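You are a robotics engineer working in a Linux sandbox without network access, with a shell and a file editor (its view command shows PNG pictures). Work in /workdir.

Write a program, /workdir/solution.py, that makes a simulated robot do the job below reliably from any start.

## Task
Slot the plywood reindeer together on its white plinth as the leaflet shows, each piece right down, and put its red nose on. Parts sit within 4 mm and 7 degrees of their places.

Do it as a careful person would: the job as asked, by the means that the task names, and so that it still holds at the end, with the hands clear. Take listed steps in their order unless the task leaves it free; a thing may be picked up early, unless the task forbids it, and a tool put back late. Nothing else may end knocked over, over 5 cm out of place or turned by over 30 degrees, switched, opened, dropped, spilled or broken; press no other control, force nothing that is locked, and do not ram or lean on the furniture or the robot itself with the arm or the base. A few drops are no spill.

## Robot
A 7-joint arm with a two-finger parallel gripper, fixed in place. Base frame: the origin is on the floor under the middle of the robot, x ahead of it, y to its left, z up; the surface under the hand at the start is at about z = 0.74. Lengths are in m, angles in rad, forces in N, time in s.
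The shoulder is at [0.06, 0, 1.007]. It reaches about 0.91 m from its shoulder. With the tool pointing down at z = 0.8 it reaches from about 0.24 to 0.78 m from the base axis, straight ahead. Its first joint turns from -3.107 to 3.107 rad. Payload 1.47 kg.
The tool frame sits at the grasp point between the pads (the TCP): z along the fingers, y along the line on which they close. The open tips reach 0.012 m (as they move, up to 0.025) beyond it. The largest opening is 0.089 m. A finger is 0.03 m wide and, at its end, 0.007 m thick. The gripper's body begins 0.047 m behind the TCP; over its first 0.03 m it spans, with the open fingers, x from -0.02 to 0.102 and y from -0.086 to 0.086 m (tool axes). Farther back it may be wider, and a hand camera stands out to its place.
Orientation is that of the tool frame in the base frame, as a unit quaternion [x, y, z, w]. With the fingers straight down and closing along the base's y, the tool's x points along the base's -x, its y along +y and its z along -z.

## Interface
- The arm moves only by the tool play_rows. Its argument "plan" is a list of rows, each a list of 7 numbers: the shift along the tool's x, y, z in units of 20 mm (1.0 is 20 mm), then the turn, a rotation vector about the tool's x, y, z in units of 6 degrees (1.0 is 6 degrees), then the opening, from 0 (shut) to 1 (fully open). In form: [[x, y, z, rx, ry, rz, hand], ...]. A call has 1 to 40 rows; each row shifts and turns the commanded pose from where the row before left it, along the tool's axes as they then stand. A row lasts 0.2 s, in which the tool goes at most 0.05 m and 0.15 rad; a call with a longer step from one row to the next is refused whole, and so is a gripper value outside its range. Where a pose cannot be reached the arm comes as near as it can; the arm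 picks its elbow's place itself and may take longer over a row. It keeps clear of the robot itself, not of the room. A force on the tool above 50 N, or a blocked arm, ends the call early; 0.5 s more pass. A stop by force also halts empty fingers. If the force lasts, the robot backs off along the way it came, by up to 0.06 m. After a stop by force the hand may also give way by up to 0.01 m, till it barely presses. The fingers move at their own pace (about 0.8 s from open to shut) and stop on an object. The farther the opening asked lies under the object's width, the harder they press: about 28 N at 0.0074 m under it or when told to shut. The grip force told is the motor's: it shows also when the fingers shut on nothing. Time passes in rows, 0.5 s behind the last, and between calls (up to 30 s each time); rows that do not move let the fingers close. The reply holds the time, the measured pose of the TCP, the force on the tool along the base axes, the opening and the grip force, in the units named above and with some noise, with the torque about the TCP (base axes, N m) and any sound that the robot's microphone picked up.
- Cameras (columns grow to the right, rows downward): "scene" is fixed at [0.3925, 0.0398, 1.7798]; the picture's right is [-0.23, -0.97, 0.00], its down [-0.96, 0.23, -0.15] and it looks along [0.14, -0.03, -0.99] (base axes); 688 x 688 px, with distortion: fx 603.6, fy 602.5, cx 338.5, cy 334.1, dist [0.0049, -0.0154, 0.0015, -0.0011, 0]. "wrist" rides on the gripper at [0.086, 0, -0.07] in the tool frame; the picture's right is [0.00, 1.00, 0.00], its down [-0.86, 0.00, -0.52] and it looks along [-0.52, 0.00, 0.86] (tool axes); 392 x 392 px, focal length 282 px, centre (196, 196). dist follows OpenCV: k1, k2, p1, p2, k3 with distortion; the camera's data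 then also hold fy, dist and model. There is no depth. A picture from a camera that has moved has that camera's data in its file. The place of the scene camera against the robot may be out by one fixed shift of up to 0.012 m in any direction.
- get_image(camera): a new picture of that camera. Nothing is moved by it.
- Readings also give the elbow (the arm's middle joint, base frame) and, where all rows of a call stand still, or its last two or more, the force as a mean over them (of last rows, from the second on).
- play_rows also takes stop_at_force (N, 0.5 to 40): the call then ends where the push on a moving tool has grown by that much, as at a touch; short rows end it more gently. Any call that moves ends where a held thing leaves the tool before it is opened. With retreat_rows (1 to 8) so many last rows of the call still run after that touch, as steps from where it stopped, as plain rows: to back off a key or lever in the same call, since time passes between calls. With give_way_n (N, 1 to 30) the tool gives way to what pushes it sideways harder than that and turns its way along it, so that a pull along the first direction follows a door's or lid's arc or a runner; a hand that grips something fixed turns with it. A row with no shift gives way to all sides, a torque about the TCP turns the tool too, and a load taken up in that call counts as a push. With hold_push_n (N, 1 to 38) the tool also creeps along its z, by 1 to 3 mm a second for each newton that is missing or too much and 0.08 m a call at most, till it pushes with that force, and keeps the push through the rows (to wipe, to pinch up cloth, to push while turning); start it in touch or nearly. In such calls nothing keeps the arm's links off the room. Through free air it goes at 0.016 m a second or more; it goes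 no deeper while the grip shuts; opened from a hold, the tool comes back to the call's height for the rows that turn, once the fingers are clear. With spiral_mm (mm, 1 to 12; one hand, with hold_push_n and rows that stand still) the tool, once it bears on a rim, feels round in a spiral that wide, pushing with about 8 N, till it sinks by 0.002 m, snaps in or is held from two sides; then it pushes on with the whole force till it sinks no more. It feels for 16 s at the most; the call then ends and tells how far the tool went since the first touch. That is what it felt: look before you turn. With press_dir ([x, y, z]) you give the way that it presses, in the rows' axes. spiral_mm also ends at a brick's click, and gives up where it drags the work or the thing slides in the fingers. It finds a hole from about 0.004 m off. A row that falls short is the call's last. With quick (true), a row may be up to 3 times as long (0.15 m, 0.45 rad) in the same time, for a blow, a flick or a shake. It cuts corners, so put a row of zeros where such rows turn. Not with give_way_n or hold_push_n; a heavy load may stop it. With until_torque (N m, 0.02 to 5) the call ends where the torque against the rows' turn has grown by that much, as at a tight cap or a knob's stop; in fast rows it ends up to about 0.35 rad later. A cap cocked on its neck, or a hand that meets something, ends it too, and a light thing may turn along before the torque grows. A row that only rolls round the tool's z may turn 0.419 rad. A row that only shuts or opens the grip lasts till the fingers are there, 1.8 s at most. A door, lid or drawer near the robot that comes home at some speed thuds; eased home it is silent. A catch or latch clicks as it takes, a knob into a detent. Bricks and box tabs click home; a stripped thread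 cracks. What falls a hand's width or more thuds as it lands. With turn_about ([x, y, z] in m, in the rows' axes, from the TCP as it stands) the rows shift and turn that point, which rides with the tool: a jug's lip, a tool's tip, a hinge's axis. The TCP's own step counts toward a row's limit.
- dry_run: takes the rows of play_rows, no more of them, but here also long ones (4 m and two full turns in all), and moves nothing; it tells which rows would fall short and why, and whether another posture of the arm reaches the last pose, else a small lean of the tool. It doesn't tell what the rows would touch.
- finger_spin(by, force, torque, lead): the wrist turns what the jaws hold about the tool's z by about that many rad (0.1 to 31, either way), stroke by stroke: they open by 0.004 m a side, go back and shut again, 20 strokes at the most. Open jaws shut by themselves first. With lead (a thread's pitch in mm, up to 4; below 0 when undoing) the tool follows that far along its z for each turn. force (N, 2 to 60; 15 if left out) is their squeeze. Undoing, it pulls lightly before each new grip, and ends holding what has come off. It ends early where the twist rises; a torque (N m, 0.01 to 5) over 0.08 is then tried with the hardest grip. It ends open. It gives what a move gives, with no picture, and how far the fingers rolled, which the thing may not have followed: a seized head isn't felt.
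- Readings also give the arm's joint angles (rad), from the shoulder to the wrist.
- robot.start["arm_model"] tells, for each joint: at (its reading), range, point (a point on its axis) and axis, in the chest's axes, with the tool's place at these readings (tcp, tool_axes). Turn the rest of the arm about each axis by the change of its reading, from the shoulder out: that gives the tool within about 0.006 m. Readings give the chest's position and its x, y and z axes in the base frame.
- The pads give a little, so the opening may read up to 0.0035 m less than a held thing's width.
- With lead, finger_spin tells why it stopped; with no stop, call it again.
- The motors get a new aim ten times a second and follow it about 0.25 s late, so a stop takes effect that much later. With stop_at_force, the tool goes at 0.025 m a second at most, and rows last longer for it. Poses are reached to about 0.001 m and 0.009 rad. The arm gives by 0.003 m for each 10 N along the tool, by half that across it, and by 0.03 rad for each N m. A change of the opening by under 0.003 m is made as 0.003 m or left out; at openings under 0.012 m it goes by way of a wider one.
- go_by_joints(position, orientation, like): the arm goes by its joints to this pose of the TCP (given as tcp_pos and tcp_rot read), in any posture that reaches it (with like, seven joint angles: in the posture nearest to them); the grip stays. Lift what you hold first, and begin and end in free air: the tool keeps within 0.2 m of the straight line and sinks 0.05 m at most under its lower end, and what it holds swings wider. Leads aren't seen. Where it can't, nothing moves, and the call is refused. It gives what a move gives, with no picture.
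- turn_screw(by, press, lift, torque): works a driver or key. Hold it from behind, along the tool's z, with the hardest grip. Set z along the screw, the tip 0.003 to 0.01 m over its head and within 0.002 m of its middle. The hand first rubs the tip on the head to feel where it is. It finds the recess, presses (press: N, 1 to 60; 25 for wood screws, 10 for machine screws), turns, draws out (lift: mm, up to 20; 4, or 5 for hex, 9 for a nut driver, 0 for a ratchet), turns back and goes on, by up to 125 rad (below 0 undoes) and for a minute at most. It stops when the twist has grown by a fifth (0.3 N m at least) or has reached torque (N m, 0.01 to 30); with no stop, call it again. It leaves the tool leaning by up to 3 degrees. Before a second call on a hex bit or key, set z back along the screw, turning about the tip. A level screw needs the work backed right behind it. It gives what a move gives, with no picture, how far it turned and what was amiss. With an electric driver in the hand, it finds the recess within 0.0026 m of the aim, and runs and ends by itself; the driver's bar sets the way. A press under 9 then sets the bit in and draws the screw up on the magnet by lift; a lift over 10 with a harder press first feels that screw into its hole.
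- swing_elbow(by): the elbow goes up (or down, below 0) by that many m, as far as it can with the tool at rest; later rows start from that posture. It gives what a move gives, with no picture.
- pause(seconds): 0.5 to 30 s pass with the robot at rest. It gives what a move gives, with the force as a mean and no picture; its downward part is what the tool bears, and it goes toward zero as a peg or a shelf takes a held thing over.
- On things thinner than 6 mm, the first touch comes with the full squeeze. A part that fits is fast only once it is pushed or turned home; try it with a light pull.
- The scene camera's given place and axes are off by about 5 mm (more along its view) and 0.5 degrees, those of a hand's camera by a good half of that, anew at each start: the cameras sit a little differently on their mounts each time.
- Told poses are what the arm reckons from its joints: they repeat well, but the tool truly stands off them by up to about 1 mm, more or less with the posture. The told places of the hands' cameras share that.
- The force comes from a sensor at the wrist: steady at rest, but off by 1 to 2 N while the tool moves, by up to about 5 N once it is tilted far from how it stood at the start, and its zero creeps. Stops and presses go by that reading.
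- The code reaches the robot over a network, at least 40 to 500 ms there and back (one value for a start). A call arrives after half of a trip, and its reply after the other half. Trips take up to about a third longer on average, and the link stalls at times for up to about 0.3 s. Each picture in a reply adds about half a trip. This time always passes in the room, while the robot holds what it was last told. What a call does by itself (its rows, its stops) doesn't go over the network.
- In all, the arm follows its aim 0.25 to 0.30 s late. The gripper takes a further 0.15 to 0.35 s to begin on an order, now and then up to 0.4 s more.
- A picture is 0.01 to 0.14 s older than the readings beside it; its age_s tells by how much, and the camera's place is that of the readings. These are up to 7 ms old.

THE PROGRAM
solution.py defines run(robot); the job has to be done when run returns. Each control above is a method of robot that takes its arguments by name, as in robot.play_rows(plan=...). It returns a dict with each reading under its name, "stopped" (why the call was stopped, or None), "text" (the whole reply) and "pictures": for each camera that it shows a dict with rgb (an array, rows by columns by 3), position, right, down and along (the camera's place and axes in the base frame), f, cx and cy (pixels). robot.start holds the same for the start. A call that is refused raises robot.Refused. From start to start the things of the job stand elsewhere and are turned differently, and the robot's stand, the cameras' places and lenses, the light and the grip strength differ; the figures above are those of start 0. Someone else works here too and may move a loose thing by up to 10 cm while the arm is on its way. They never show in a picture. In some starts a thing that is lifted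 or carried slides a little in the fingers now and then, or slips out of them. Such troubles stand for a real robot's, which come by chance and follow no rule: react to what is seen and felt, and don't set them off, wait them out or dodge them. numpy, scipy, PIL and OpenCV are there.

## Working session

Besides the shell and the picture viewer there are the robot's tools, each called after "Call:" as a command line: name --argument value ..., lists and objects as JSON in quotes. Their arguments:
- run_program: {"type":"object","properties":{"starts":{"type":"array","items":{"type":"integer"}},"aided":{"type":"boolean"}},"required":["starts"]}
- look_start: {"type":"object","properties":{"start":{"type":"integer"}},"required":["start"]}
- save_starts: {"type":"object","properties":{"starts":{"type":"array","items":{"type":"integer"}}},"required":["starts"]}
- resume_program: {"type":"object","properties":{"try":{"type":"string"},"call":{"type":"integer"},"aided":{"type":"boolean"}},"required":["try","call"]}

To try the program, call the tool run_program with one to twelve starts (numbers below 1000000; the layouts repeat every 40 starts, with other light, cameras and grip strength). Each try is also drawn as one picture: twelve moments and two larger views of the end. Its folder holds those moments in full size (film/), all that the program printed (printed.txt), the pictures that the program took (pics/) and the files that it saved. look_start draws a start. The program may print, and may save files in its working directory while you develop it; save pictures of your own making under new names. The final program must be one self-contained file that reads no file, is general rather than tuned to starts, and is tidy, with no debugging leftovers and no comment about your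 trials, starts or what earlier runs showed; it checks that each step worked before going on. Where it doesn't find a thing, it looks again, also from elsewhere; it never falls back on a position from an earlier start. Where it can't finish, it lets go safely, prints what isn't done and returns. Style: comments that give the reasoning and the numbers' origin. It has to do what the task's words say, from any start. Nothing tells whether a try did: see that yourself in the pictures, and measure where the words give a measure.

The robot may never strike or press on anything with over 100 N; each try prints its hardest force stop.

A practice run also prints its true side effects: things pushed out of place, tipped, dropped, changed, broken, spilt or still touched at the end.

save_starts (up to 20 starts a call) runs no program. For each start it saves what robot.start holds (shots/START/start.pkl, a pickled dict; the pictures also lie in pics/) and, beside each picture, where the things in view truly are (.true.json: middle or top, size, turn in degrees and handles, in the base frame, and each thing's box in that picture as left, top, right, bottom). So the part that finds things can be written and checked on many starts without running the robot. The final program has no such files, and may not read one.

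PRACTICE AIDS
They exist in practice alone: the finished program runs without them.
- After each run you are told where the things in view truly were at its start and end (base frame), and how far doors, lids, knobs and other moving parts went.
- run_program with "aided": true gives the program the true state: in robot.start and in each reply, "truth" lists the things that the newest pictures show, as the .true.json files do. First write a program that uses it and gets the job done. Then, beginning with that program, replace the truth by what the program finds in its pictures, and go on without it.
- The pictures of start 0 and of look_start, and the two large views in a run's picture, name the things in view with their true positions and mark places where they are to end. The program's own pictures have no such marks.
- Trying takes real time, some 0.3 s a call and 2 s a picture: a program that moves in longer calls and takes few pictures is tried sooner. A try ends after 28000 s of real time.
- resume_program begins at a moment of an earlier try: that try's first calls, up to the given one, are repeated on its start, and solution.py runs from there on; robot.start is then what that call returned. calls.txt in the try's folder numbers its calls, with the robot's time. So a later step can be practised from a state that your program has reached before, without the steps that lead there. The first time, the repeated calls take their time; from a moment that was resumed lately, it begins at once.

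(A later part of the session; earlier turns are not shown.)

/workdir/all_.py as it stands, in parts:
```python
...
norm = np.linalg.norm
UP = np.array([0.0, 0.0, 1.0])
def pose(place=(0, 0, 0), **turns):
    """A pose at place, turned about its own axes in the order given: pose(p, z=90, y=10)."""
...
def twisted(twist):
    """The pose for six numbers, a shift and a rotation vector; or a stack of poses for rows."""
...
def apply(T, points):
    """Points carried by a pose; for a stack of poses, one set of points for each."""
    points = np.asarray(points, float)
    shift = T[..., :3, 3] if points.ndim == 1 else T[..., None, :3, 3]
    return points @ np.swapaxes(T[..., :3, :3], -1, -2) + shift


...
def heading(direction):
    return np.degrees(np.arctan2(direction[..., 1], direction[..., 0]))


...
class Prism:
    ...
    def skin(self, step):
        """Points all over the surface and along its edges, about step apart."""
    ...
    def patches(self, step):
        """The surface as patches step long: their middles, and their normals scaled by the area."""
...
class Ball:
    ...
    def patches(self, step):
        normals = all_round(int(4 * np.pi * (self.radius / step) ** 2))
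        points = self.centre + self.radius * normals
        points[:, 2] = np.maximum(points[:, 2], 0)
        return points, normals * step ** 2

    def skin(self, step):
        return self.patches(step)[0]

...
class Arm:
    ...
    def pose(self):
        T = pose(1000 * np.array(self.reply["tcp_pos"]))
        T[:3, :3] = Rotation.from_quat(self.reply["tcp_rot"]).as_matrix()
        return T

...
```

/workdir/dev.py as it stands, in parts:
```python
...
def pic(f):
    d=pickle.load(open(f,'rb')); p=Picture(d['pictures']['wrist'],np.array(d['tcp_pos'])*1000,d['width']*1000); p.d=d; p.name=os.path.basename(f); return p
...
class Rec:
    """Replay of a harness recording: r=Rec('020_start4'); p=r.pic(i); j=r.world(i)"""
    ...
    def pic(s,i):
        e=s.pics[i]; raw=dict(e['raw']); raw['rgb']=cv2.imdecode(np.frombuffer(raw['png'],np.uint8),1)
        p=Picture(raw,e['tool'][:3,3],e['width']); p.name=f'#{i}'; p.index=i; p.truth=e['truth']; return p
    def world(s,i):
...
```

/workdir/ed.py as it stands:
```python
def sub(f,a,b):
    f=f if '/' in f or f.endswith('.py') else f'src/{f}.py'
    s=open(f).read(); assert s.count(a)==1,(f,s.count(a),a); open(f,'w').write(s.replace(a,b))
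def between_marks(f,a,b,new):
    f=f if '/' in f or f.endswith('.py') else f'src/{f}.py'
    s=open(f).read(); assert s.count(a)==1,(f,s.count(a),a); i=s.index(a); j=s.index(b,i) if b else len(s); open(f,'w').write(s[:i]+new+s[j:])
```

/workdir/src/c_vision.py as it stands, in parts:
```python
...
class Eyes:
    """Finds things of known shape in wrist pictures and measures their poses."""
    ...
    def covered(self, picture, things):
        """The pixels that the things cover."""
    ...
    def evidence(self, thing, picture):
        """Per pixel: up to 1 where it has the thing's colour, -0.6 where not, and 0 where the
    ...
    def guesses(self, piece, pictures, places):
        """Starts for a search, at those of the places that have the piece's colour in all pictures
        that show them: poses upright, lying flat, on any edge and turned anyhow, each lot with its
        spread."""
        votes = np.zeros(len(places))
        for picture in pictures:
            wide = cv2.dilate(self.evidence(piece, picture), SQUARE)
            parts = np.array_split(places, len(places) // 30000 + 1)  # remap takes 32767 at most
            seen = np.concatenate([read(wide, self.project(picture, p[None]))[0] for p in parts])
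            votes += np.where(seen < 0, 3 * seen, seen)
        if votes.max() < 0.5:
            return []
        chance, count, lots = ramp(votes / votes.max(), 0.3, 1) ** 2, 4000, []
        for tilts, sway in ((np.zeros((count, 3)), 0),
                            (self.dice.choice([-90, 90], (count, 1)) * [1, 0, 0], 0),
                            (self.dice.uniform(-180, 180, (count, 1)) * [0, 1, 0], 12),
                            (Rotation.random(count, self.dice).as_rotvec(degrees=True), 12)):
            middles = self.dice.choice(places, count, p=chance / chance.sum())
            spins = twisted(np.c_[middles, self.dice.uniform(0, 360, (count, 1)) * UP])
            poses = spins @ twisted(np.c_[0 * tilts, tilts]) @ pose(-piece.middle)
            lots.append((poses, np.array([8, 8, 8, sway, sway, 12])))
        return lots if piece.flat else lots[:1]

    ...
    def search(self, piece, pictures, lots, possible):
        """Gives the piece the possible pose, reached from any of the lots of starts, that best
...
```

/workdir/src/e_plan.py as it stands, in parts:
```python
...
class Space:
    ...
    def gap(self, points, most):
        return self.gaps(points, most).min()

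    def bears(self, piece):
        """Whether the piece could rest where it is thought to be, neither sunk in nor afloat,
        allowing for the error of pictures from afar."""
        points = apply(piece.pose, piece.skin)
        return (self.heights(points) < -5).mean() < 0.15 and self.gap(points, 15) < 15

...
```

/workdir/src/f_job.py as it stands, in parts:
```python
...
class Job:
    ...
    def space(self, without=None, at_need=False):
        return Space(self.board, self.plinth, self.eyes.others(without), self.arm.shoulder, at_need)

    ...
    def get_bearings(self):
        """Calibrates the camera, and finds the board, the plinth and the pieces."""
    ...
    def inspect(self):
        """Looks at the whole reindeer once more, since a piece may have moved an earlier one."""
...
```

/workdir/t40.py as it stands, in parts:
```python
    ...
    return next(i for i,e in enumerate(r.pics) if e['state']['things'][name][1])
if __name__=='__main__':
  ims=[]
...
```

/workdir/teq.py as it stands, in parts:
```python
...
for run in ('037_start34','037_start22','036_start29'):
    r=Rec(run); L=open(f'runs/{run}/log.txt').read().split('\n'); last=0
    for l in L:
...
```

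```bash
cd /workdir && cat src/d_arm.py && sed -n 1,60p src/a_geom.py && cat harness.py
```

```text
# --------------------------------------------------------------------------------------------------
# Moving
# --------------------------------------------------------------------------------------------------

OPEN = 88.8  # the widest opening


class Setback(Exception):
    """A step did not work. The job goes on from a new look at things."""


class Slipped(Setback):
    """What the hand held has left it."""


class FellShort(Setback):
    """The arm could not follow a path to its end."""


class NoWay(Setback):
    """No clear way was found; the arm has not moved."""


def hand_pose(place, yaw, lean=0):
    """Fingers down; at yaw 180 they close along y and the camera is on the far side. A lean tips
    the hand toward the camera's side, which lowers the camera."""
    return pose(place, z=yaw, y=180 - lean)


def view_pose(target, distance, yaw, pitch):
    """The tool's pose when the camera looks at target, pitch degrees off straight down."""
    camera = pose(target, z=yaw, y=180 - pitch) @ pose((0, 0, -distance), z=90)
    return camera @ inv(MOUNT)


def swing_and_spin(T):
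    """The tool's attitude as a swing away from straight down, and a spin about the upright that
    is counted from 'camera away from the robot', where the last joint is in mid range."""
    swing = turn_between(-UP, T[..., :3, 2])
    x_axis = Rotation.from_rotvec(-swing, degrees=True).apply(T[..., :3, 0].copy())
    return swing, wrap(heading(x_axis) - heading(T[..., :3, 3]))


def between(a, b, step):
    """Poses from a (left out) to b, at most step mm and 7 degrees apart (a row may turn 8.6). The
    hand never spins through 'camera toward the robot', where the last joint has its ends."""
    ends = []
    for T in (a, b):
        swing, spin = swing_and_spin(T)
        ends.append(np.r_[T[:3, 3], swing, 180 + spin + heading(T[:3, 3])])
    change = ends[1] - ends[0]
    count = int(max(norm(change[:3]) / step, (norm(change[3:6]) + abs(change[6])) / 7)) + 1
    return [twisted(v[:6]) @ hand_pose((0, 0, 0), v[6]) for v in np.linspace(*ends, count + 1)[1:]]


class Arm:
    """The robot's calls, in millimetres and poses."""

    def __init__(self, robot):
        self.robot, self.reply = robot, robot.start
        second_joint = robot.start["arm_model"]["point"][1]
        self.shoulder = 1000 * np.add(robot.start["chest position"], second_joint)
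        self.opening = OPEN  # as asked for

    @property
    def pose(self):
        T = pose(1000 * np.array(self.reply["tcp_pos"]))
        T[:3, :3] = Rotation.from_quat(self.reply["tcp_rot"]).as_matrix()
        return T

    @property
    def width(self):
        return 1000 * self.reply["width"]

    @property
    def elbow(self):
        return 1000 * np.array(self.reply["elbow"])

    @property
    def tangled(self):
        """Whether the wrist has flipped over, or a rolling joint is within 1 rad of its ends."""
        angles = self.reply["joint angles"]
        return angles[5] < 0 or max(map(abs, angles[:5:2])) > 2.05

    def call(self, control, **arguments):
        try:
            return getattr(self.robot, control)(**arguments)
        except self.robot.Refused as refusal:
            raise NoWay(f"{control} was refused: {refusal}") from None

    def rows(self, path):
        poses = np.array([self.pose, *path])
        steps = twist_of(inv(poses[:-1]) @ poses[1:]) / [20, 20, 20, 6, 6, 6]  # the rows' units
        return [[*map(float, step), float(self.opening / OPEN)] for step in steps]

    def can_follow(self, path):
        """Asks the robot whether all of the path is in reach; one call takes 40 rows."""
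        path = [path[i] for i in np.unique(np.linspace(0, len(path) - 1, 40).round().astype(int))]
        return "every row is in reach" in self.call("dry_run", plan=self.rows(path))["text"]

    def play(self, rows, **guard):
        """Gives whether the guard ended the rows; any other stop is a setback."""
        for first in range(0, len(rows), 40):
            self.reply = self.call("play_rows", plan=rows[first:first + 40], **guard)
            stopped = self.reply["stopped"]
            if stopped and "left the tool" in stopped:
                raise Slipped("the piece slipped out of the fingers")
            if stopped and not guard:
                raise Setback(stopped)
            if stopped:
                return True
        return False

    def follow(self, path, touch=None):
        """Goes along the path and comes to rest; two more rows make up for the arm's lag. With
        touch (N) it goes slowly and stops at that force; gives whether it did."""
        rows = self.rows([*path, path[-1], path[-1]])
        touched = self.play(rows, stop_at_force=touch) if touch else self.play(rows)
        if not touched and norm(self.pose[:3, 3] - path[-1][:3, 3]) > 12:
            raise FellShort("the arm fell short of its goal")
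        return touched

    def straight(self, goal, step=15, touch=None):
        return self.follow(between(self.pose, goal, step), touch)

    def feel_for_hole(self):
        """Presses down lightly and feels round in a spiral, 4 mm wide."""
        down = (-self.pose[2, :3]).tolist()
        self.play(self.rows([self.pose] * 3), hold_push_n=6, spiral_mm=4, press_dir=down)

    def grip(self, opening):
        """A single row that does not move the arm lasts till the fingers are there."""
        self.opening = min(opening, OPEN)
        self.play([[0, 0, 0, 0, 0, 0, float(self.opening / OPEN)]])

    def unfold(self, goal):
        """Goes to goal by the joints, into the posture that has the elbow up and all joints in mid
        range. On straight paths the arm picks its own posture, which drifts toward their ends."""
        bearing = float(np.radians(heading(goal[:3, 3])))
        turn = Rotation.from_matrix(goal[:3, :3]).as_quat()
        self.reply = self.call("go_by_joints", position=(goal[:3, 3] / 1000).tolist(),
                               orientation=turn.tolist(), like=[bearing, 0, 0, 2, 0, 1, bearing])
        if self.reply["stopped"]:
            raise Setback(self.reply["stopped"])
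        self.reply = self.call("pause", seconds=0.5)

    def raise_elbow(self, height):
        self.reply = self.call("swing_elbow", by=float(height / 1000))

    def picture(self):
        raw = self.call("get_image", camera="wrist")["pictures"]["wrist"]
        return Picture(raw, self.pose[:3, 3], self.width)
"""Slots the plywood reindeer together on its plinth and puts its nose on.

The outlines of all parts are known, so everything is found by matching them with pictures from the
wrist camera: by colour to find a part, then by its edges to measure it to half a millimetre. The
scene camera is too coarse for that, and the arm is mostly in its way.

Piece by piece, in the leaflet's order: look at it from close by; plan a grip and a way that have
room among the things that were seen; lift it; look how it sits in the fingers; lower it into its
slot with a light touch; let go; and look whether it is right down. Whatever goes wrong is a
Setback, after which everything is looked at anew. So a piece that has slipped out is taken up from
wherever it lies, by way of the bare table if it has to be turned first.
"""

from contextlib import suppress
from copy import copy
from dataclasses import dataclass
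from functools import cache, cached_property
from itertools import islice, product, takewhile

import cv2
import numpy as np
from scipy.spatial import cKDTree
from scipy.spatial.transform import Rotation

# --------------------------------------------------------------------------------------------------
# Poses: 4 x 4 matrices (or stacks of them), in millimetres and degrees
# --------------------------------------------------------------------------------------------------

inv = np.linalg.inv
norm = np.linalg.norm
UP = np.array([0.0, 0.0, 1.0])


def pose(place=(0, 0, 0), **turns):
    """A pose at place, turned about its own axes in the order given: pose(p, z=90, y=10)."""
    T = np.eye(4)
    T[:3, 3] = place
    for axis, angle in turns.items():
        T[:3, :3] = T[:3, :3] @ Rotation.from_euler(axis, angle, degrees=True).as_matrix()
    return T


def twisted(twist):
    """The pose for six numbers, a shift and a rotation vector; or a stack of poses for rows."""
    twist = np.array(twist, float)
    rows = twist.reshape(-1, 6)
    T = np.tile(np.eye(4), (len(rows), 1, 1))
    T[:, :3, 3] = rows[:, :3]
    T[:, :3, :3] = Rotation.from_rotvec(rows[:, 3:], degrees=True).as_matrix()
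    return T.reshape(*twist.shape[:-1], 4, 4)


def twist_of(T):
    turn = Rotation.from_matrix(T[..., :3, :3]).as_rotvec(degrees=True)
    return np.concatenate([T[..., :3, 3], turn], -1)


def raised(T, height):
    return pose(height * UP) @ T



# ================================ development harness (not part of the final program) ================
import pickle, time, traceback, functools
_DROP = globals().get('_DROP', {})
np.set_printoptions(precision=1, suppress=True, linewidth=200)
_S = {'job': None, 'robot': None, 'pics': [], 'depth': 0, 'truth': None, 'log': None, 'calls': 0}
def _say(*a):
    print(f"{_S['job'].arm.reply['t'] if _S['job'] else 0:6.1f} c{_S['calls']:<3d}" + ' ' * _S['depth'], *a, file=_S['log'], flush=True)
def _things(t): return t['things'] if isinstance(t, dict) else t
class _Proxy:
    def __init__(s, r): s._r = r
    def __getattr__(s, k):
        v = getattr(s._r, k)
        if not callable(v) or isinstance(v, type): return v
        def f(**kw):
            out = v(**kw); _S['calls'] += 1
            if k == 'get_image': _S['raw'] = out
            if k in ('play_rows', 'go_by_joints', 'swing_elbow'): _S.setdefault('joints', []).append([_S['calls'], out['t'], *out['joint angles'], *out['tcp_pos'], *out['elbow']])
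            if any('out of reach' in x for x in out): _say('!short', [out[x] for x in out if 'out of reach' in x][0][:150])
            if out.get('truth') is not None and k == 'get_image': _S['truth'] = _things(out['truth'])
            if out.get('stopped'): _say('!stopped', out['stopped'][:90], np.array(out['ft_force']))
            if 'sound' in out['text'].lower() or 'heard' in out['text'].lower(): _say('!sound', [l for l in out['text'].split('\n') if 'sound' in l.lower() or 'heard' in l.lower()])
            if k == 'dry_run' and 'every row' not in out['text']: _say('!dry', out['text'][:300].replace('\n', ' '))
            return out
        return f
def _state():
    j = _S['job']
    return dict(things={t.name: (None if t.pose is None else t.pose.copy(), t.held) for t in [j.board, *j.eyes.things]}, mount=j.eyes.mount.copy(), white=j.eyes.white.copy(), seated=[p.name for p in j.seated],
                racks=next((t.solids for t in j.eyes.things if t.name == 'racks'), None) and [(b.loops[0], b.half * 2, b.frame) for b in next(t.solids for t in j.eyes.things if t.name == 'racks')])
_picture = Arm.picture
def _pic(self):
    p = _picture(self); raw = dict(_S['raw']['pictures']['wrist']); raw['png'] = cv2.imencode('.png', raw.pop('rgb'))[1].tobytes()
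    p.index = len(_S['pics'])
    _S['pics'].append(dict(raw=raw, tool=self.pose, width=self.width, truth=_S['truth'], state=_state(), call=_S['calls']))
    return p
Arm.picture = _pic
def _d(T):
    sw, sp = swing_and_spin(T); return f"{T[:3,3]} spin{sp:.0f} lean{norm(sw):.0f}"
def _where(t):
    if t.pose is None: return f'{t.name}: ?'
    T = t.pose_at(_S['job'].arm.pose); c = apply(T, (t.skin.min(0) + t.skin.max(0)) / 2)
    s = f"{t.name}{'*' * t.held}: {c} yaw{heading(T[:3,0]):.1f} tilt{angle_between(T[:3,2], UP):.1f}"
    tr = [x for x in _S['truth'] or [] if t.name.split()[-1] in x['name'].split()[-1]]
    if tr:
        x = min(tr, key=lambda x: norm(np.array(x['centre']) * 1000 - c)); s += f" err{c - np.array(x['centre']) * 1000} T:yaw{x.get('yaw')} tilt{x.get('tilt')}"
    return s
def _fmt(a):
    if isinstance(a, Planner): return 'planner'
    if isinstance(a, Thing): return a.name
    if isinstance(a, Picture): return f'#{a.index}'
    if isinstance(a, Transfer): return f"<{'SEAT' if a.seats else 'REST'} {_fmt(a.grip)} to {_d(a.target @ a.grip.pose)}>"
    if isinstance(a, Grip): return f"grip(w{a.width:.0f} c{a.cost:.0f} tip{apply(a.pose, [0, 0, fingertip(a.width)])} z{(10 * a.pose[:3,2]).round()})"
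    if isinstance(a, np.ndarray): return _d(a) if a.shape == (4, 4) else str(a) if a.size < 8 else f'arr{a.shape}'
    if isinstance(a, (list, tuple)): return '[' + ' '.join(map(_fmt, a)) + ']' if len(a) < 20 else f'list{len(a)}'
    if isinstance(a, float): return f'{a:.2f}'
    return str(a)
def _trace(cls, name, enter=True, after=None, args=None):
    if not hasattr(cls, name): return
    f = getattr(cls, name)
    @functools.wraps(f)
    def g(self, *a, **k):
        head = name + '(' + ', '.join(map(_fmt, a[:args])) + ''.join(f', {x}={_fmt(y)}' for x, y in k.items() if x != 'about') + ')'
        if enter: _say(head)
        _S['depth'] += 1; t0 = time.process_time()
        try: out = f(self, *a, **k)
        except Exception as e:
            _S['depth'] -= 1; _say(name if enter else head, 'RAISED', repr(e)); raise
        _S['depth'] -= 1; dt = time.process_time() - t0
        if out is not None or not enter or after: _say(name if enter else head, '->', _fmt(out), f'({dt:.1f}s)' if dt > 1 else '', after(self, *a) if after else '')
        return out
    setattr(cls, name, g)
for n in ('look_round', 'take', 'insert', 'set_down', 'release', 'put_aside', 'inspect', 'push', 'finish'): _trace(Job, n)
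for n in ('is_seated', 'look_at', 'survey'): _trace(Job, n, False)
_trace(Job, 'choose', False, args=1)
_trace(Arm, 'feel_for_hole', False, after=lambda s: s.reply['text'][-200:].replace('\n', ' ') * 0 + str(s.pose[:3, 3]))
_trace(Arm, 'raise_elbow', False)
_trace(Eyes, 'find_axis', False, after=lambda s, p, *a: _where(p))
_trace(Job, 'locate', after=lambda s, p, *a: _where(p))
_trace(Job, 'track', False, after=lambda s, p, *a: f"slid{(p.place - apply(s.first_hold[1], p.middle))} {twist_of(inv(s.first_hold[1]) @ p.pose)[3:]} {_where(p)}")
_trace(Eyes, 'search', False, after=lambda s, p, *a: _where(p), args=2)
_trace(Arm, 'grip', False, after=lambda s, *a: f'{s.width:.1f}')
_fit = Eyes.fit
def _fit2(self, group, pictures, sigma, *a, **k):
    import sys
    before = [t.pose for t in group]; out = _fit(self, group, pictures, sigma, *a, **k)
    if sys._getframe(1).f_code.co_name != 'search':
        t = group[0]; m = twist_of(inv(before[0]) @ t.pose); m[:3] = apply(t.pose, t.middle) - apply(before[0], t.middle)
        _say(f"fit {t.name}{'+' * (len(group) - 1)} {_fmt(pictures)} {out:.2f} moved{m}")
    return out
Eyes.fit = _fit2
_follow = Arm.follow
def _follow2(self, path, touch=None, *a, **k):
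    out = _follow(self, path, touch, *a, **k)
    if touch: _say('guarded', out, 'off', self.pose[:3, 3] - path[-1][:3, 3], np.array(self.reply['ft_force']))
    return out
Arm.follow = _follow2
_rng = np.random.default_rng(); _dropped = set()
_go = Job.go
def _go2(self, goal):
    p = self.held
    if p and p.name not in _dropped:
        _dropped.add(p.name)
        if _rng.random() < _DROP.get(p.kind, _DROP.get('all', 0)):
            arm = self.arm; path = self.route(goal) or [arm.pose]; f = float(np.clip(_rng.uniform(-0.1, 1.1), 0, 1))
            k = int(f * len(path)); path = [arm.pose, *path, path[-1], path[-1], path[-1]][:k + 4]
            rows = arm.rows(path)
            for r in rows[k:]: r[6] = (arm.width + 3.5) / OPEN
            for i in range(0, len(rows), 40): arm.reply = arm.robot.play_rows(plan=rows[i:i + 40])
            arm.reply = arm.robot.pause(seconds=0.7); arm.grip(0); _say('FORCED DROP', p.name, round(f, 2), _d(arm.pose))
            raise Slipped(f'forced drop of {p.name} at {f:.2f}')
    return _go(self, goal)
Job.go = _go2
_init = Job.__init__
def _init2(self, robot):
    st = globals().get('_RESUME')
    if st:
        robot.start.setdefault('arm_model', {'point': [[0, 0, 0]] * 2}); robot.start.setdefault('chest position', [0, 0, 0])
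    _init(self, robot); _S['job'] = self
    if st:
        j = self; j.arm.shoulder = np.array(st['shoulder']); j.arm.opening = j.arm.width; _S['calls'] = st['call']
        j.eyes.things += [make_leaflet(j.board), Thing('racks', 'board', [], [Prism(o, t, np.array(f)) for o, t, f in st['racks']])]
        for t in [j.board, *j.eyes.things]:
            T, t.held = st['things'][t.name]; t.pose = None if T is None else np.array(T)
        for t in j.eyes.things[-2:]: t.pose = j.board.pose
        j.eyes.mount = np.array(st['mount']); j.eyes.white = np.array(st['white']); j.seated = [p for p in j.pieces if p.name in st['seated']]
        j.nose_stand = apply(j.plinth.pose, [225, 105, -9]) if 0 else np.array(j.plinth.pose[:3, 3]) + [105, -225, -9.3]
Job.__init__ = _init2
_step = Job.step
def _step2(self):
    if any(p.name == _DROP.get('stop') for p in self.seated): return True
    return _step(self)
Job.step = _step2
_run = run
def run(robot):
    _S['log'] = open('log.txt', 'w'); _S['robot'] = robot; t0 = time.process_time()
    try: _run(_Proxy(robot))
    except Exception:
        _say(traceback.format_exc()); print(traceback.format_exc()[-600:])
    finally:
        _say('END cpu', round(time.process_time() - t0)); 
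        pickle.dump(dict(pics=_S['pics'], final=_state(), joints=np.array(_S.get('joints', [])), shoulder=_S['job'].arm.shoulder), open('rec.pkl', 'wb'))
# forced code paths
_has_slid = Job.has_slid
def _has_slid2(self, piece):
    out = _has_slid(self, piece)
    if out: _say('HAS SLID')
    if _rng.random() < _DROP.get('fakeslide', 0): _say('FAKE SLIDE'); return True
    return out
Job.has_slid = _has_slid2
_insert = Job.insert
def _insert2(self, piece, transfer):
    if _rng.random() < _DROP.get('fakemiss', 0): raise Setback(f'fake miss {piece.name}')
    return _insert(self, piece, transfer)
Job.insert = _insert2
```

```bash
cd /workdir && cat dev.py | head -60; cat > t45.py <<'EOF'
from dev import *
r=Rec('041_start20'); j=r.world(165); a=j.by['antlers']; pics=[r.pic(i) for i in range(165,171)]
E=j.eyes; of=E.fit
def fit(g,p,*x,**k):
    out=of(g,p,*x,**k); t=g[0]
    sc=sum((E.evidence(t,q)*E.covered(q,[t])).sum() for q in p)
    print(t.place,t.pose[2,:3],round(heading(t.pose[:3,0])),round(out,2),round(sc), j.space(t).bears(t)); return out
E.fit=fit
print(j.search(a,pics))
print([x for pc in pics for x in pc.truth or [] if 'antlers' in x['name']][-1])
tiles=[]
for p in pics:
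    ev=E.evidence(a,p); tiles.append(np.vstack([p.rgb.astype(np.uint8), np.dstack([np.clip(128+127*ev,0,255)]*3).astype(np.uint8)]))
cv2.imwrite('m.png',np.hstack(tiles[2:])[...,::-1])
EOF
python3 t45.py; grep -n "antlers" runs/041_start20/log.txt | grep -E "search|locate" | cut -c1-250
```

```text
import pickle,glob,re,sys,time,os
def source(parts):
    s=''.join(open(f'/workdir/src/{p}.py').read() for p in parts)
    return s
PARTS=['a_geom','b_kit','c_vision','d_arm','e_plan','f_job']
open('/workdir/all_.py','w').write(source(PARTS))
exec(compile(source(PARTS),'/workdir/all_.py','exec'))
np.set_printoptions(precision=2,suppress=True,linewidth=170)
def pic(f):
    d=pickle.load(open(f,'rb')); p=Picture(d['pictures']['wrist'],np.array(d['tcp_pos'])*1000,d['width']*1000); p.d=d; p.name=os.path.basename(f); return p
def overlay(E,p,things,sc=3,reach=2):
    im=cv2.resize((255*(p.rgb/255)**0.8).astype(np.uint8),None,fx=sc,fy=sc,interpolation=cv2.INTER_CUBIC)
    for t in things:
        if t.pose is None or not t.shapes: continue
        pts,px,n,rim=E.visible_edges(t,p)
        if not len(pts): continue
        off,tr=E.find_edges(p,t.colour,px,n,rim,reach)
        for q,o,w,r in zip(px,off,tr,rim):
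            c=((0,255,0) if r else (0,255,255)) if (abs(o)<1 and w>(0.2 if r else 0.1)) else ((255,0,255) if r else (0,0,255))
            cv2.circle(im,tuple(np.round(((q+0.5)*sc-0.5)*16).astype(int)),12 if sc>1.5 else 4,c,-1,cv2.LINE_AA,4)
    im=np.ascontiguousarray(im[::-1,::-1]); cv2.putText(im,getattr(p,'name',''),(4,14),0,0.5,(255,255,0)); return im
def sheet(ims,cols,f='m.png'):
    h=max(i.shape[0] for i in ims); w=max(i.shape[1] for i in ims)
    W=np.zeros((h*((len(ims)+cols-1)//cols),w*cols,3),np.uint8)
    for k,i in enumerate(ims): W[k//cols*h:k//cols*h+i.shape[0],k%cols*w:k%cols*w+i.shape[1]]=i
    cv2.imwrite(f,W[...,::-1])
def rect(E,p,T,ur,vr,sc=6,y=0,gamma=0.7,step=10):
    U,V=np.meshgrid(np.arange(ur[0],ur[1],1/sc),np.arange(vr[1],vr[0],-1/sc))
    X=apply(T,np.stack([U,0*U+y,V],-1).reshape(-1,3)); q=E.project(p,X).reshape(*U.shape,2)
    im=np.clip(read(p.rgb,q,cv2.INTER_CUBIC),0,255)
    from vis0 import grid
    return grid(im,ur,vr,sc,step,gamma)

class Rec:
    """Replay of a harness recording: r=Rec('020_start4'); p=r.pic(i); j=r.world(i)"""
    def __init__(s,name):
        d=pickle.load(open(f'/workdir/runs/{name}/rec.pkl','rb')); s.pics=d['pics']; s.final=d['final']; s.shoulder=d['shoulder']; s.name=name
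    def pic(s,i):
        e=s.pics[i]; raw=dict(e['raw']); raw['rgb']=cv2.imdecode(np.frombuffer(raw['png'],np.uint8),1)
        p=Picture(raw,e['tool'][:3,3],e['width']); p.name=f'#{i}'; p.index=i; p.truth=e['truth']; return p
    def world(s,i):
        st=s.pics[i]['state'] if i<len(s.pics) else s.final; e=s.pics[min(i,len(s.pics)-1)]
        class A(Arm):
            def __init__(a): a.shoulder=s.shoulder; a.opening=e['width']
            pose=e["tool"]; width=e["width"]; tangled=False
            def can_follow(a,path): return True
        j=Job.__new__(Job); real=globals()['Arm']; globals()['Arm']=lambda r:A()
        try: j.__init__(None)
        finally: globals()['Arm']=real
        if 'leaflet' in st['things']: j.eyes.things.append(make_leaflet(j.board))
        if st['racks']: j.eyes.things.append(Thing('racks','board',[],[Prism(o,t,f) for o,t,f in st['racks']]))
        for t in [j.board,*j.eyes.things]: t.pose,t.held=st['things'][t.name]
        for t in j.eyes.things:
            if t.name in ('racks','leaflet'): t.pose=j.board.pose
        j.eyes.mount=st['mount']; j.eyes.white=st['white']; j.by={t.name:t for t in [j.board,*j.eyes.things]}
        j.seated=[j.by[n] for n in st['seated']]
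        return j
    def view(s,i,after=None,names=None,sc=1.5):
        j=s.world(i+1 if after is None else after); p=s.pic(i)
        return overlay(j.eyes,p,[t for t in j.eyes.things if names is None or t.name in names],sc)
[458.47 321.85 735.12] [-0. -0.  1.] -144 0.39 607 False
[504.34 316.9  731.84] [-0.  0.  1.] -52 0.29 510 False
[497.49 303.49 733.7 ] [ 0.   -0.01  1.  ] -87 0.26 380 False
[480.11 310.91 747.  ] [ 0. -1. -0.] -77 0.31 821 True
[518.72 325.1  749.62] [ 0.  1. -0.] 172 0.25 645 True
[503.73 310.88 760.31] [0.87 0.12 0.47] -62 0.31 517 False
[503.69 309.21 770.16] [ 0.87 -0.15  0.47] 145 0.34 468 True
[497.67 305.39 741.1 ] [ 0.98  0.19 -0.05] -9 0.3 489 False
[499.48 316.79 770.39] [ 0.97 -0.2   0.12] -176 0.31 306 True
[501.98 317.8  749.28] [0.79 0.17 0.59] -63 0.33 495 False
[503.1  319.52 737.27] [-0.9   0.14 -0.4 ] 112 0.34 497 False
False
{'name': 'reindeer antlers', 'centre': [0.482, 0.314, 0.744], 'size': [0.009, 0.105, 0.091], 'yaw': -46.0, 'tilt': 90, 'foot_top_z': [0.74, 0.749]}
10:  37.3 c23   search(antlers, [#0 #1 #2 #3 #4 #5]) -> 0.69 (3.1s) antlers: [ 614.5 -129.3  798.4] yaw-180.0 tilt0.2 err[-2.5  0.7  4.4] T:yaw-90.0 tilt0
464:1098.8 c561 locate(antlers)
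467:1111.9 c567 locate -> None  antlers: [ 616.7 -129.9  796.6] yaw-179.9 tilt0.1 err[-0.3  0.1  2.6] T:yaw-90.0 tilt0
484:1141.7 c581 locate(antlers)
488:1153.6 c588 locate -> None  antlers: [ 616.2 -129.2  796.4] yaw-179.4 tilt0.1 err[-0.8  0.8  2.4] T:yaw-90.0 tilt0
523:1243.3 c636 locate(antlers)
526:1254.9 c642 locate -> None  antlers: [450.3 360.2 787.8] yaw-135.0 tilt0.5 err[0.3 0.2 2.8] T:yaw-45.0 tilt0
543:1282.9 c656 locate(antlers)
547:1295.4 c663 locate -> None  antlers: [450.7 360.  787.9] yaw-134.9 tilt0.6 err[0.7 0.  2.9] T:yaw-45.0 tilt1
569:1360.1 c701  search(antlers, [#165 #166 #167 #168 #169 #170]) -> 0.00 (3.1s) antlers: ?
573:1360.1 c701 locate(antlers)
574:1360.1 c701 locate RAISED Setback('cannot find the antlers')
583:1400.2 c724  search(antlers, [#171 #172 #173 #174 #175 #176]) -> 0.00 (3.1s) antlers: ?
587:1400.2 c724 locate(antlers)
588:1400.2 c724 locate RAISED Setback('cannot find the antlers')
597:1440.6 c747  search(antlers, [#177 #178 #179 #180 #181 #182]) -> 0.00 (3.1s) antlers: ?
601:1440.6 c747 locate(antlers)
602:1440.6 c747 locate RAISED Setback('cannot find the antlers')
611:1482.0 c770  search(antlers, [#183 #184 #185 #186 #187 #188]) -> 0.00 (3.2s) antlers: ?
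615:1482.0 c770 locate(antlers)
616:1482.0 c770 locate RAISED Setback('cannot find the antlers')
625:1520.9 c793  search(antlers, [#189 #190 #191 #192 #193 #194]) -> 0.00 (3.0s) antlers: ?
629:1520.9 c793 locate(antlers)
630:1520.9 c793 locate RAISED Setback('cannot find the antlers')
639:1561.7 c816  search(antlers, [#195 #196 #197 #198 #199 #200]) -> 0.00 (3.0s) antlers: ?
643:1561.7 c816 locate(antlers)
644:1561.7 c816 locate RAISED Setback('cannot find the antlers')
653:1601.0 c839  search(antlers, [#201 #202 #203 #204 #205 #206]) -> 0.00 (3.4s) antlers: ?
657:1601.0 c839 locate(antlers)
658:1601.0 c839 locate RAISED Setback('cannot find the antlers')
```

View /workdir/m.png

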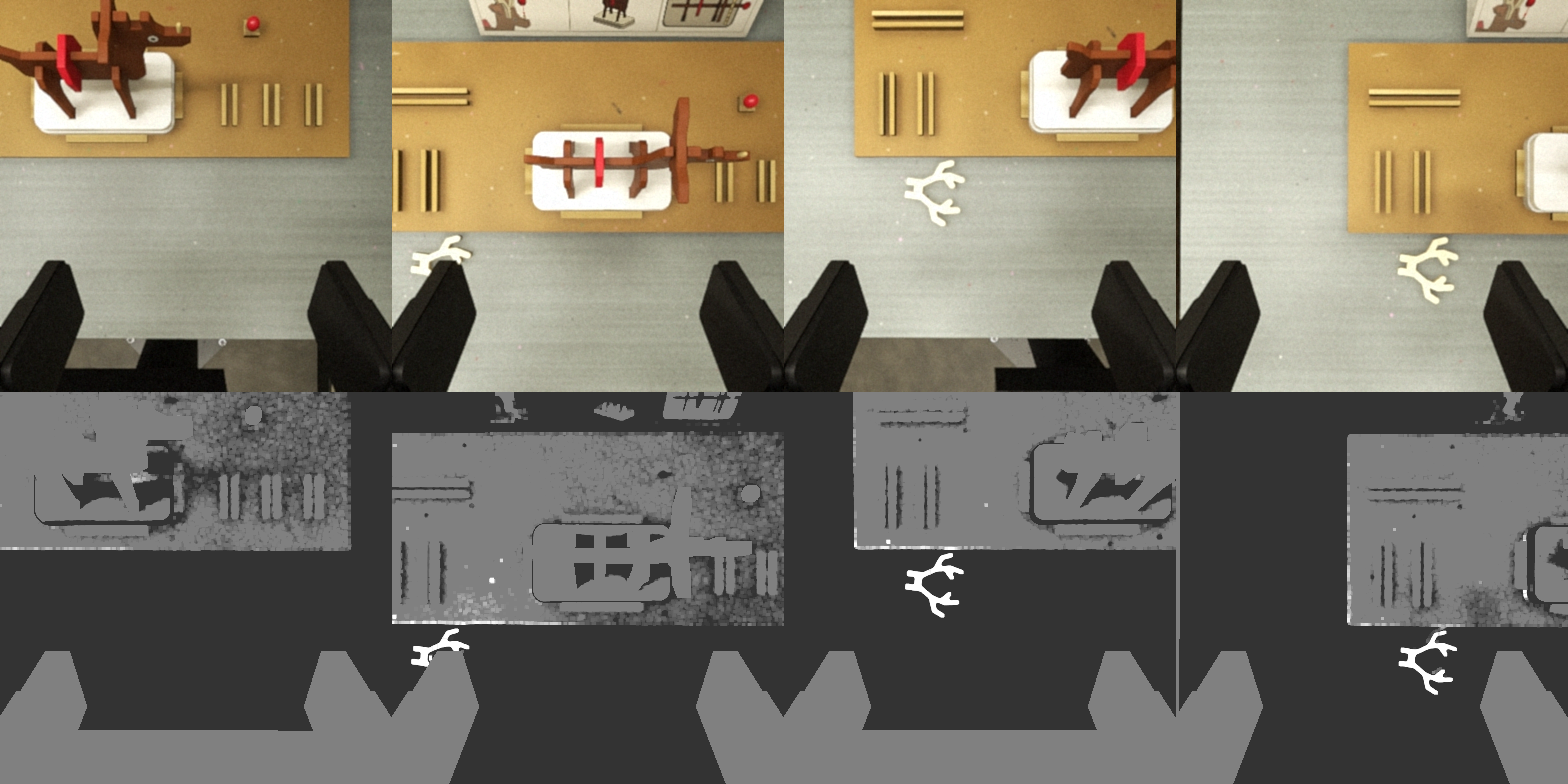

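```bash
cd /workdir && nproc && cat > t46.py <<'EOF'
from dev import *
from multiprocessing import Pool
import inspect, textwrap
def variant(name):
    src=textwrap.dedent(inspect.getsource(Eyes.guesses))
    if name=='patch': src=src.replace('@ pose(-piece.middle)','@ twisted(np.c_[-self.dice.choice(piece.patches[0], count), 0 * tilts])')
    if name=='half': src=src.replace('@ pose(-piece.middle)','@ twisted(np.c_[-(self.dice.choice(piece.patches[0], count)+piece.middle)/2, 0 * tilts])')
    if name=='patch12': src=src.replace('@ pose(-piece.middle)','@ twisted(np.c_[-self.dice.choice(piece.patches[0], count), 0 * tilts])').replace('4000','12000')
    d={}; exec(src,globals(),d); return d['guesses']
r=Rec('041_start20')
def one(a):
    name,first,seed=a
    j=r.world(first); p=j.by['antlers']; pics=[r.pic(i) for i in range(first,first+6)]
    j.eyes.guesses=variant(name).__get__(j.eyes); j.eyes.dice=np.random.default_rng(seed)
    t0=time.process_time(); f=j.search(p,pics); return bool(f and norm(p.place-[482,314,745])<15), time.process_time()-t0
if __name__=='__main__':
    with Pool(4) as P:
        for name in ('old','patch','half','patch12'):
            out=np.array(P.map(one,[(name,f,s) for f in (165,171) for s in range(8)])); print(name,out[:,0].astype(int),out[:,1].mean(),flush=True)
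EOF
OMP_NUM_THREADS=1 python3 t46.py
```

```text
2
old [0 1 0 0 0 0 0 0 0 0 0 0 0 0 0 0] 3.6836596271250004
patch [1 1 1 1 1 1 1 1 1 1 1 1 1 1 1 1] 3.3015102046875007
half [1 1 1 1 1 1 1 1 1 1 1 1 1 1 1 1] 3.4238335233749995
patch12 [1 1 1 1 1 1 1 1 1 1 1 1 1 1 1 1] 4.965315417375
```

```bash
cd /workdir && python3 - <<'EOF'
from ed import sub
sub('c_vision','''            middles = self.dice.choice(places, count, p=chance / chance.sum())
            spins = twisted(np.c_[middles, self.dice.uniform(0, 360, (count, 1)) * UP])
            poses = spins @ twisted(np.c_[0 * tilts, tilts]) @ pose(-piece.middle)
''','''            spots = self.dice.choice(places, count, p=chance / chance.sum())
            spins = twisted(np.c_[spots, self.dice.uniform(0, 360, (count, 1)) * UP])
            # Any point of the piece may be at the spot; its middle may even lie in a gap.
            points = twisted(np.c_[-self.dice.choice(piece.patches[0], count), 0 * tilts])
            poses = spins @ twisted(np.c_[0 * tilts, tilts]) @ points
''')
EOF
cat > t47.py <<'EOF'
# replay of the first survey for all recorded runs
from dev import *
from multiprocessing import Pool
def one(run):
    try: r=Rec(run)
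    except Exception: return run,None
    if len(r.pics)<8 or r.pics[0]['state']['things']['plinth'][0] is not None: return run,None
    j=r.world(0); pics=[r.pic(i) for i in range(6)]; j.survey=lambda:pics
    j.get_bearings(); out=[]
    for p in j.pieces:
        tr=[x for pc in pics for x in pc.truth or [] if p.name.split()[-1] in x['name'].split()[-1]]
        if p.pose is None: out.append(99); continue
        if not tr: out.append(-1); continue
        c=apply(p.pose,(p.skin.min(0)+p.skin.max(0))/2); out.append(round(min(norm(np.array(x['centre'])*1000-c) for x in tr)+ (50 if p.flat and p.pose[2,2]<0.99 else 0)))
    return run,out
if __name__=='__main__':
    runs=sorted(f.split('/')[1] for pat in sys.argv[1:] for f in glob.glob(f'runs/{pat}/rec.pkl'))
    with Pool(2) as P:
        for run,out in P.imap(one,runs):
            if out: print(run,out,'BAD' if max(out)>8 else '',flush=True)
EOF
(OMP_NUM_THREADS=1 timeout 570 python3 t47.py "03[4-8]*" "041*" 2>&1 | tail -70)
```

```text
034_start25 [2, 3, 2, 2, 2, 2, 2] 
034_start26 [2, 2, 3, 2, 2, 4, 2] 
034_start27 [1, 2, 5, 3, 1, 2, 2] 
034_start28 [2, 2, 2, 3, 2, 2, 2] 
034_start29 [1, 1, 2, 2, 2, 2, 1] 
034_start30 [1, 1, 1, 2, 2, 2, 1] 
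034_start31 [3, 3, 2, 3, 3, 3, 3] 
034_start32 [1, 1, 2, 2, 2, 2, 2] 
034_start33 [1, 1, 2, 2, 2, 2, 2] 
034_start34 [2, 2, 2, 2, 2, 1, 1] 
034_start35 [2, 2, 2, 2, 2, 2, 2] 
034_start36 [3, 3, 2, 3, 3, 3, 3] 
035_start16 [2, 2, 2, 2, 6, 2, 2] 
035_start20 [2, 2, 4, 5, 3, 4, 3] 
035_start25 [2, 2, 2, 2, 2, 2, 2] 
035_start27 [1, 1, 5, 1, 1, 2, 1] 
035_start30 [1, 1, 1, 2, 1, 2, 1] 
035_start32 [1, 1, 1, 1, 1, 1, 1] 
036_start16 [2, 2, 2, 3, 5, 2, 3] 
036_start23 [2, 2, 4, 2, 2, 2, 2] 
036_start25 [2, 2, 2, 2, 3, 2, 2] 
036_start27 [1, 1, 4, 2, 1, 2, 1] 
036_start29 [1, 1, 6, 2, 2, 2, 2] 
036_start30 [1, 1, 1, 2, 2, 2, 1] 
036_start32 [1, 1, 1, 1, 1, 2, 2] 
036_start34 [2, 2, 2, 2, 2, 1, 2] 
037_start18 [2, 1, 2, 2, 2, 2, 2] 
037_start20 [2, 2, 4, 5, 3, 5, 3] 
037_start22 [2, 1, 4, 4, 3, 4, 2] 
037_start25 [2, 2, 3, 2, 2, 2, 2] 
037_start27 [1, 1, 4, 2, 1, 2, 2] 
037_start29 [1, 1, 3, 2, 2, 2, 2] 
037_start30 [1, 1, 1, 1, 1, 1, 1] 
037_start34 [2, 2, 2, 2, 2, 1, 1] 
041_start140 [1, 1, 4, 1, 2, 3, 1] 
041_start148 [2, 2, 2, 2, 2, 2, 2] 
041_start20 [2, 2, 5, 6, 3, 5, 3] 
041_start22 [2, 1, 4, 4, 3, 4, 2] 
041_start27 [1, 1, 4, 2, 2, 2, 2] 
041_start34 [1, 1, 2, 1, 1, 1, 1] 
```

```bash
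cd /workdir && (OMP_NUM_THREADS=1 timeout 570 python3 t34.py "03[0-5]*" > t34a.out 2>&1 & OMP_NUM_THREADS=1 timeout 570 python3 t34.py "0[34][16-9]*" > t34b.out 2>&1; wait); cut -c1-200 t34a.out; echo; cut -c1-200 t34b.out
```

```text
030_start0 nose 93 old 0.0 now False None truth ([0.097, -0.146, 0.055], 146) 0.4
030_start0 nose 99 old 0.0 now False None truth ([0.097, -0.146, 0.055], 146) 0.4
030_start0 nose 105 old 0.0 now False None truth ([0.097, -0.146, 0.055], 146) 0.4
030_start0 nose 111 old 0.0 now False None truth ([0.097, -0.146, 0.055], 146) 0.4
030_start0 nose 117 old 0.0 now False None truth ([0.097, -0.146, 0.055], 146) 0.4
030_start0 nose 123 old 0.0 now False None truth ([0.097, -0.146, 0.055], 146) 0.4
030_start0 nose 129 old 0.0 now False None truth ([0.097, -0.146, 0.055], 146) 0.4
030_start0 nose 135 old 0.0 now False None truth ([0.097, -0.146, 0.055], 146) 0.4
030_start0 nose 141 old 0.0 now False None truth ([0.097, -0.146, 0.055], 146) 0.4
030_start0 nose 147 old 0.0 now False None truth ([0.097, -0.146, 0.055], 146) 0.4
030_start0 nose 153 old 0.0 now False None truth ([0.097, -0.146, 0.055], 146) 0.4
030_start0 nose 159 old 0.0 now False None truth ([0.097, -0.146, 0.055], 146) 0.4
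030_start0 nose 165 old 0.0 now False None truth ([0.097, -0.146, 0.055], 146) 0.4
030_start0 nose 171 old 0.0 now False None truth ([0.097, -0.146, 0.055], 146) 0.4
030_start0 nose 177 old 0.0 now False None truth ([0.097, -0.146, 0.055], 146) 0.4
030_start0 nose 183 old 0.0 now False None truth ([0.097, -0.146, 0.055], 146) 0.4
030_start0 nose 189 old 0.0 now False None truth ([0.097, -0.146, 0.055], 146) 0.4
030_start0 nose 195 old 0.0 now False None truth ([0.097, -0.146, 0.055], 146) 0.4
030_start0 nose 201 old 0.0 now False None truth ([0.097, -0.146, 0.055], 146) 0.4
030_start0 nose 207 old 0.0 now False None truth ([0.097, -0.146, 0.055], 146) 0.4
030_start0 nose 213 old 0.0 now False None truth ([0.097, -0.146, 0.055], 146) 0.4
030_start0 nose 219 old 0.0 now False None truth ([0.097, -0.146, 0.055], 146) 0.4
030_start0 nose 225 old 0.0 now False None truth ([0.097, -0.146, 0.055], 146) 0.4
030_start0 nose 231 old 0.0 now False None truth ([0.097, -0.146, 0.055], 146) 0.4
030_start0 nose 237 old 0.0 now False None truth ([0.097, -0.146, 0.055], 146) 0.4
030_start4 antlers 92 old 0.71 now True 4.0 truth ([0.174, -0.088, 0.744], 90) 3.8
030_start4 antlers 100 old 0.0 now False None truth ([0.175, -0.088, 0.744], 90) 3.9
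030_start7 antlers 65 old 0.47 now True 2.1 truth ([0.567, -0.224, 0.794], 9) 3.5
030_start7 antlers 90 old 0.71 now True 4.3 truth ([0.519, -0.277, 0.759], 93) 4.0
032_start24 antlers 46 old 0.75 now True 1.8 truth ([0.567, -0.18, 0.794], 0) 3.5
82 26

036_start25 antlers 91 old 0.7 now True 2.4 truth ([0.439, -0.127, 0.744], 90) 3.7
036_start27 antlers 104 old 0.18 now True 2.9 truth ([0.499, -0.199, 0.749], 96) 3.9
036_start27 antlers 110 old 0.77 now True 2.9 truth ([0.499, -0.199, 0.749], 96) 3.9
036_start27 antlers 118 old 0.7 now True 2.4 truth ([0.499, -0.199, 0.749], 96) 3.9
036_start27 antlers 126 old 0.78 now True 2.4 truth ([0.499, -0.199, 0.749], 96) 4.0
036_start27 antlers 134 old 0.68 now True 2.9 truth ([0.499, -0.199, 0.749], 96) 4.0
036_start30 saddle 57 old 0.55 now True 1.1 truth ([0.765, -0.013, 0.772], 180) 3.0
036_start30 saddle 65 old 0.62 now True 0.8 truth ([0.765, -0.013, 0.772], 180) 3.0
036_start30 saddle 73 old 0.59 now True 1.1 truth ([0.765, -0.013, 0.772], 180) 3.0
036_start30 saddle 81 old 0.63 now True 1.0 truth ([0.765, -0.013, 0.772], 180) 3.0
036_start30 saddle 89 old 0.65 now True 1.0 truth ([0.765, -0.013, 0.772], 180) 3.2
036_start32 antlers 65 old 0.49 now False None truth ([0.567, -0.174, 0.794], 9) 4.0
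036_start32 antlers 74 old 0.75 now False None truth ([0.549, -0.174, 0.794], 9) 4.2
037_start27 antlers 87 old 0.38 now False None truth ([0.814, -0.071, 0.785], 55) 4.2
037_start27 antlers 93 old 0.93 now True 21.0 truth ([0.814, -0.071, 0.785], 55) 4.0
037_start27 antlers 101 old 0.47 now False None truth ([0.814, -0.071, 0.785], 55) 4.2
037_start27 antlers 107 old 0.77 now True 19.6 truth ([0.814, -0.071, 0.785], 55) 4.0
041_start20 antlers 165 old 0.0 now True 6.2 truth ([0.482, 0.314, 0.744], 90) 3.6
041_start20 antlers 171 old 0.0 now True 5.4 truth ([0.482, 0.314, 0.744], 90) 3.7
041_start20 antlers 177 old 0.0 now True 5.6 truth ([0.482, 0.314, 0.744], 90) 3.6
041_start20 antlers 183 old 0.0 now True 5.2 truth ([0.482, 0.314, 0.744], 90) 3.5
041_start20 antlers 189 old 0.0 now True 6.6 truth ([0.482, 0.314, 0.744], 90) 3.4
041_start20 antlers 195 old 0.0 now True 5.8 truth ([0.482, 0.314, 0.744], 90) 3.5
041_start20 antlers 201 old 0.0 now True 6.0 truth ([0.482, 0.314, 0.744], 90) 3.5
102 6
```

```bash
cd /workdir && cat > t48.py <<'EOF'
from dev import *
from multiprocessing import Pool
import inspect, textwrap
def variant(name):
    src=textwrap.dedent(inspect.getsource(Eyes.guesses))
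    a='-self.dice.choice(piece.patches[0], count)'; assert a in src
    if 'old' in name: src=src.replace(a,'-np.tile(piece.middle,(count,1))')
    if 'half' in name: src=src.replace(a,'-(self.dice.choice(piece.patches[0], count)+piece.middle)/2')
    if '12' in name: src=src.replace('4000','12000')
    d={}; exec(src,globals(),d); return d['guesses']
CASES=[('036_start32',65),('036_start32',74),('037_start27',87),('037_start27',101),('030_start4',100),('030_start7',65),('036_start27',104)]
R={n:Rec(n) for n,_ in CASES}
def ids(run,first):
    l=[l for l in open(f'runs/{run}/log.txt') if ' search(antlers' in l and f'[#{first} ' in l][0]
    return list(map(int,re.findall(r'#(\d+)',l)))
def one(a):
    name,(run,first),seed=a; r=R[run]; I=ids(run,first)
    j=r.world(I[-1]); p=j.by['antlers']; pics=[r.pic(i) for i in I]; p.pose=None
    j.eyes.guesses=variant(name).__get__(j.eyes); j.eyes.dice=np.random.default_rng(seed)
    tr=[x for pc in pics for x in pc.truth or [] if 'antlers' in x['name']][-1]
    t0=time.process_time(); f=j.search(p,pics)
    if not f: return 0,time.process_time()-t0
    c=apply(p.pose,(p.skin.min(0)+p.skin.max(0))/2); e=norm(np.array(tr['centre'])*1000-c)
    return (2 if e<8 else 1), time.process_time()-t0
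if __name__=='__main__':
    with Pool(2) as P:
        for name in sys.argv[1:]:
            out=np.array(P.map(one,[(name,c,s) for c in CASES for s in range(6)])); print(name,*out[:,0].astype(int).reshape(-1,6),round(out[:,1].mean(),1),flush=True)
EOF
OMP_NUM_THREADS=1 timeout 575 python3 t48.py old patch half patch12
```

```text
old [2 2 2 0 0 2] [0 2 2 0 0 2] [0 0 0 0 0 0] [0 0 0 0 0 0] [0 0 0 0 0 0] [2 2 2 2 2 2] [2 2 2 2 2 2] 3.8
patch [0 0 0 0 2 2] [0 2 2 0 0 2] [0 0 0 0 0 0] [0 0 0 0 0 0] [0 0 0 2 0 0] [2 2 2 2 2 2] [2 2 2 2 2 2] 3.9
half [0 0 0 0 0 0] [2 0 0 0 2 2] [0 0 0 0 0 0] [0 0 0 0 0 0] [0 0 0 2 0 0] [2 2 2 2 2 2] [2 2 2 2 2 2] 4.0
patch12 [0 0 0 2 0 2] [2 2 0 0 2 0] [0 0 0 0 0 0] [0 2 0 0 0 0] [0 0 0 0 0 0] [2 2 2 2 2 2] [2 2 2 2 2 2] 5.7
```

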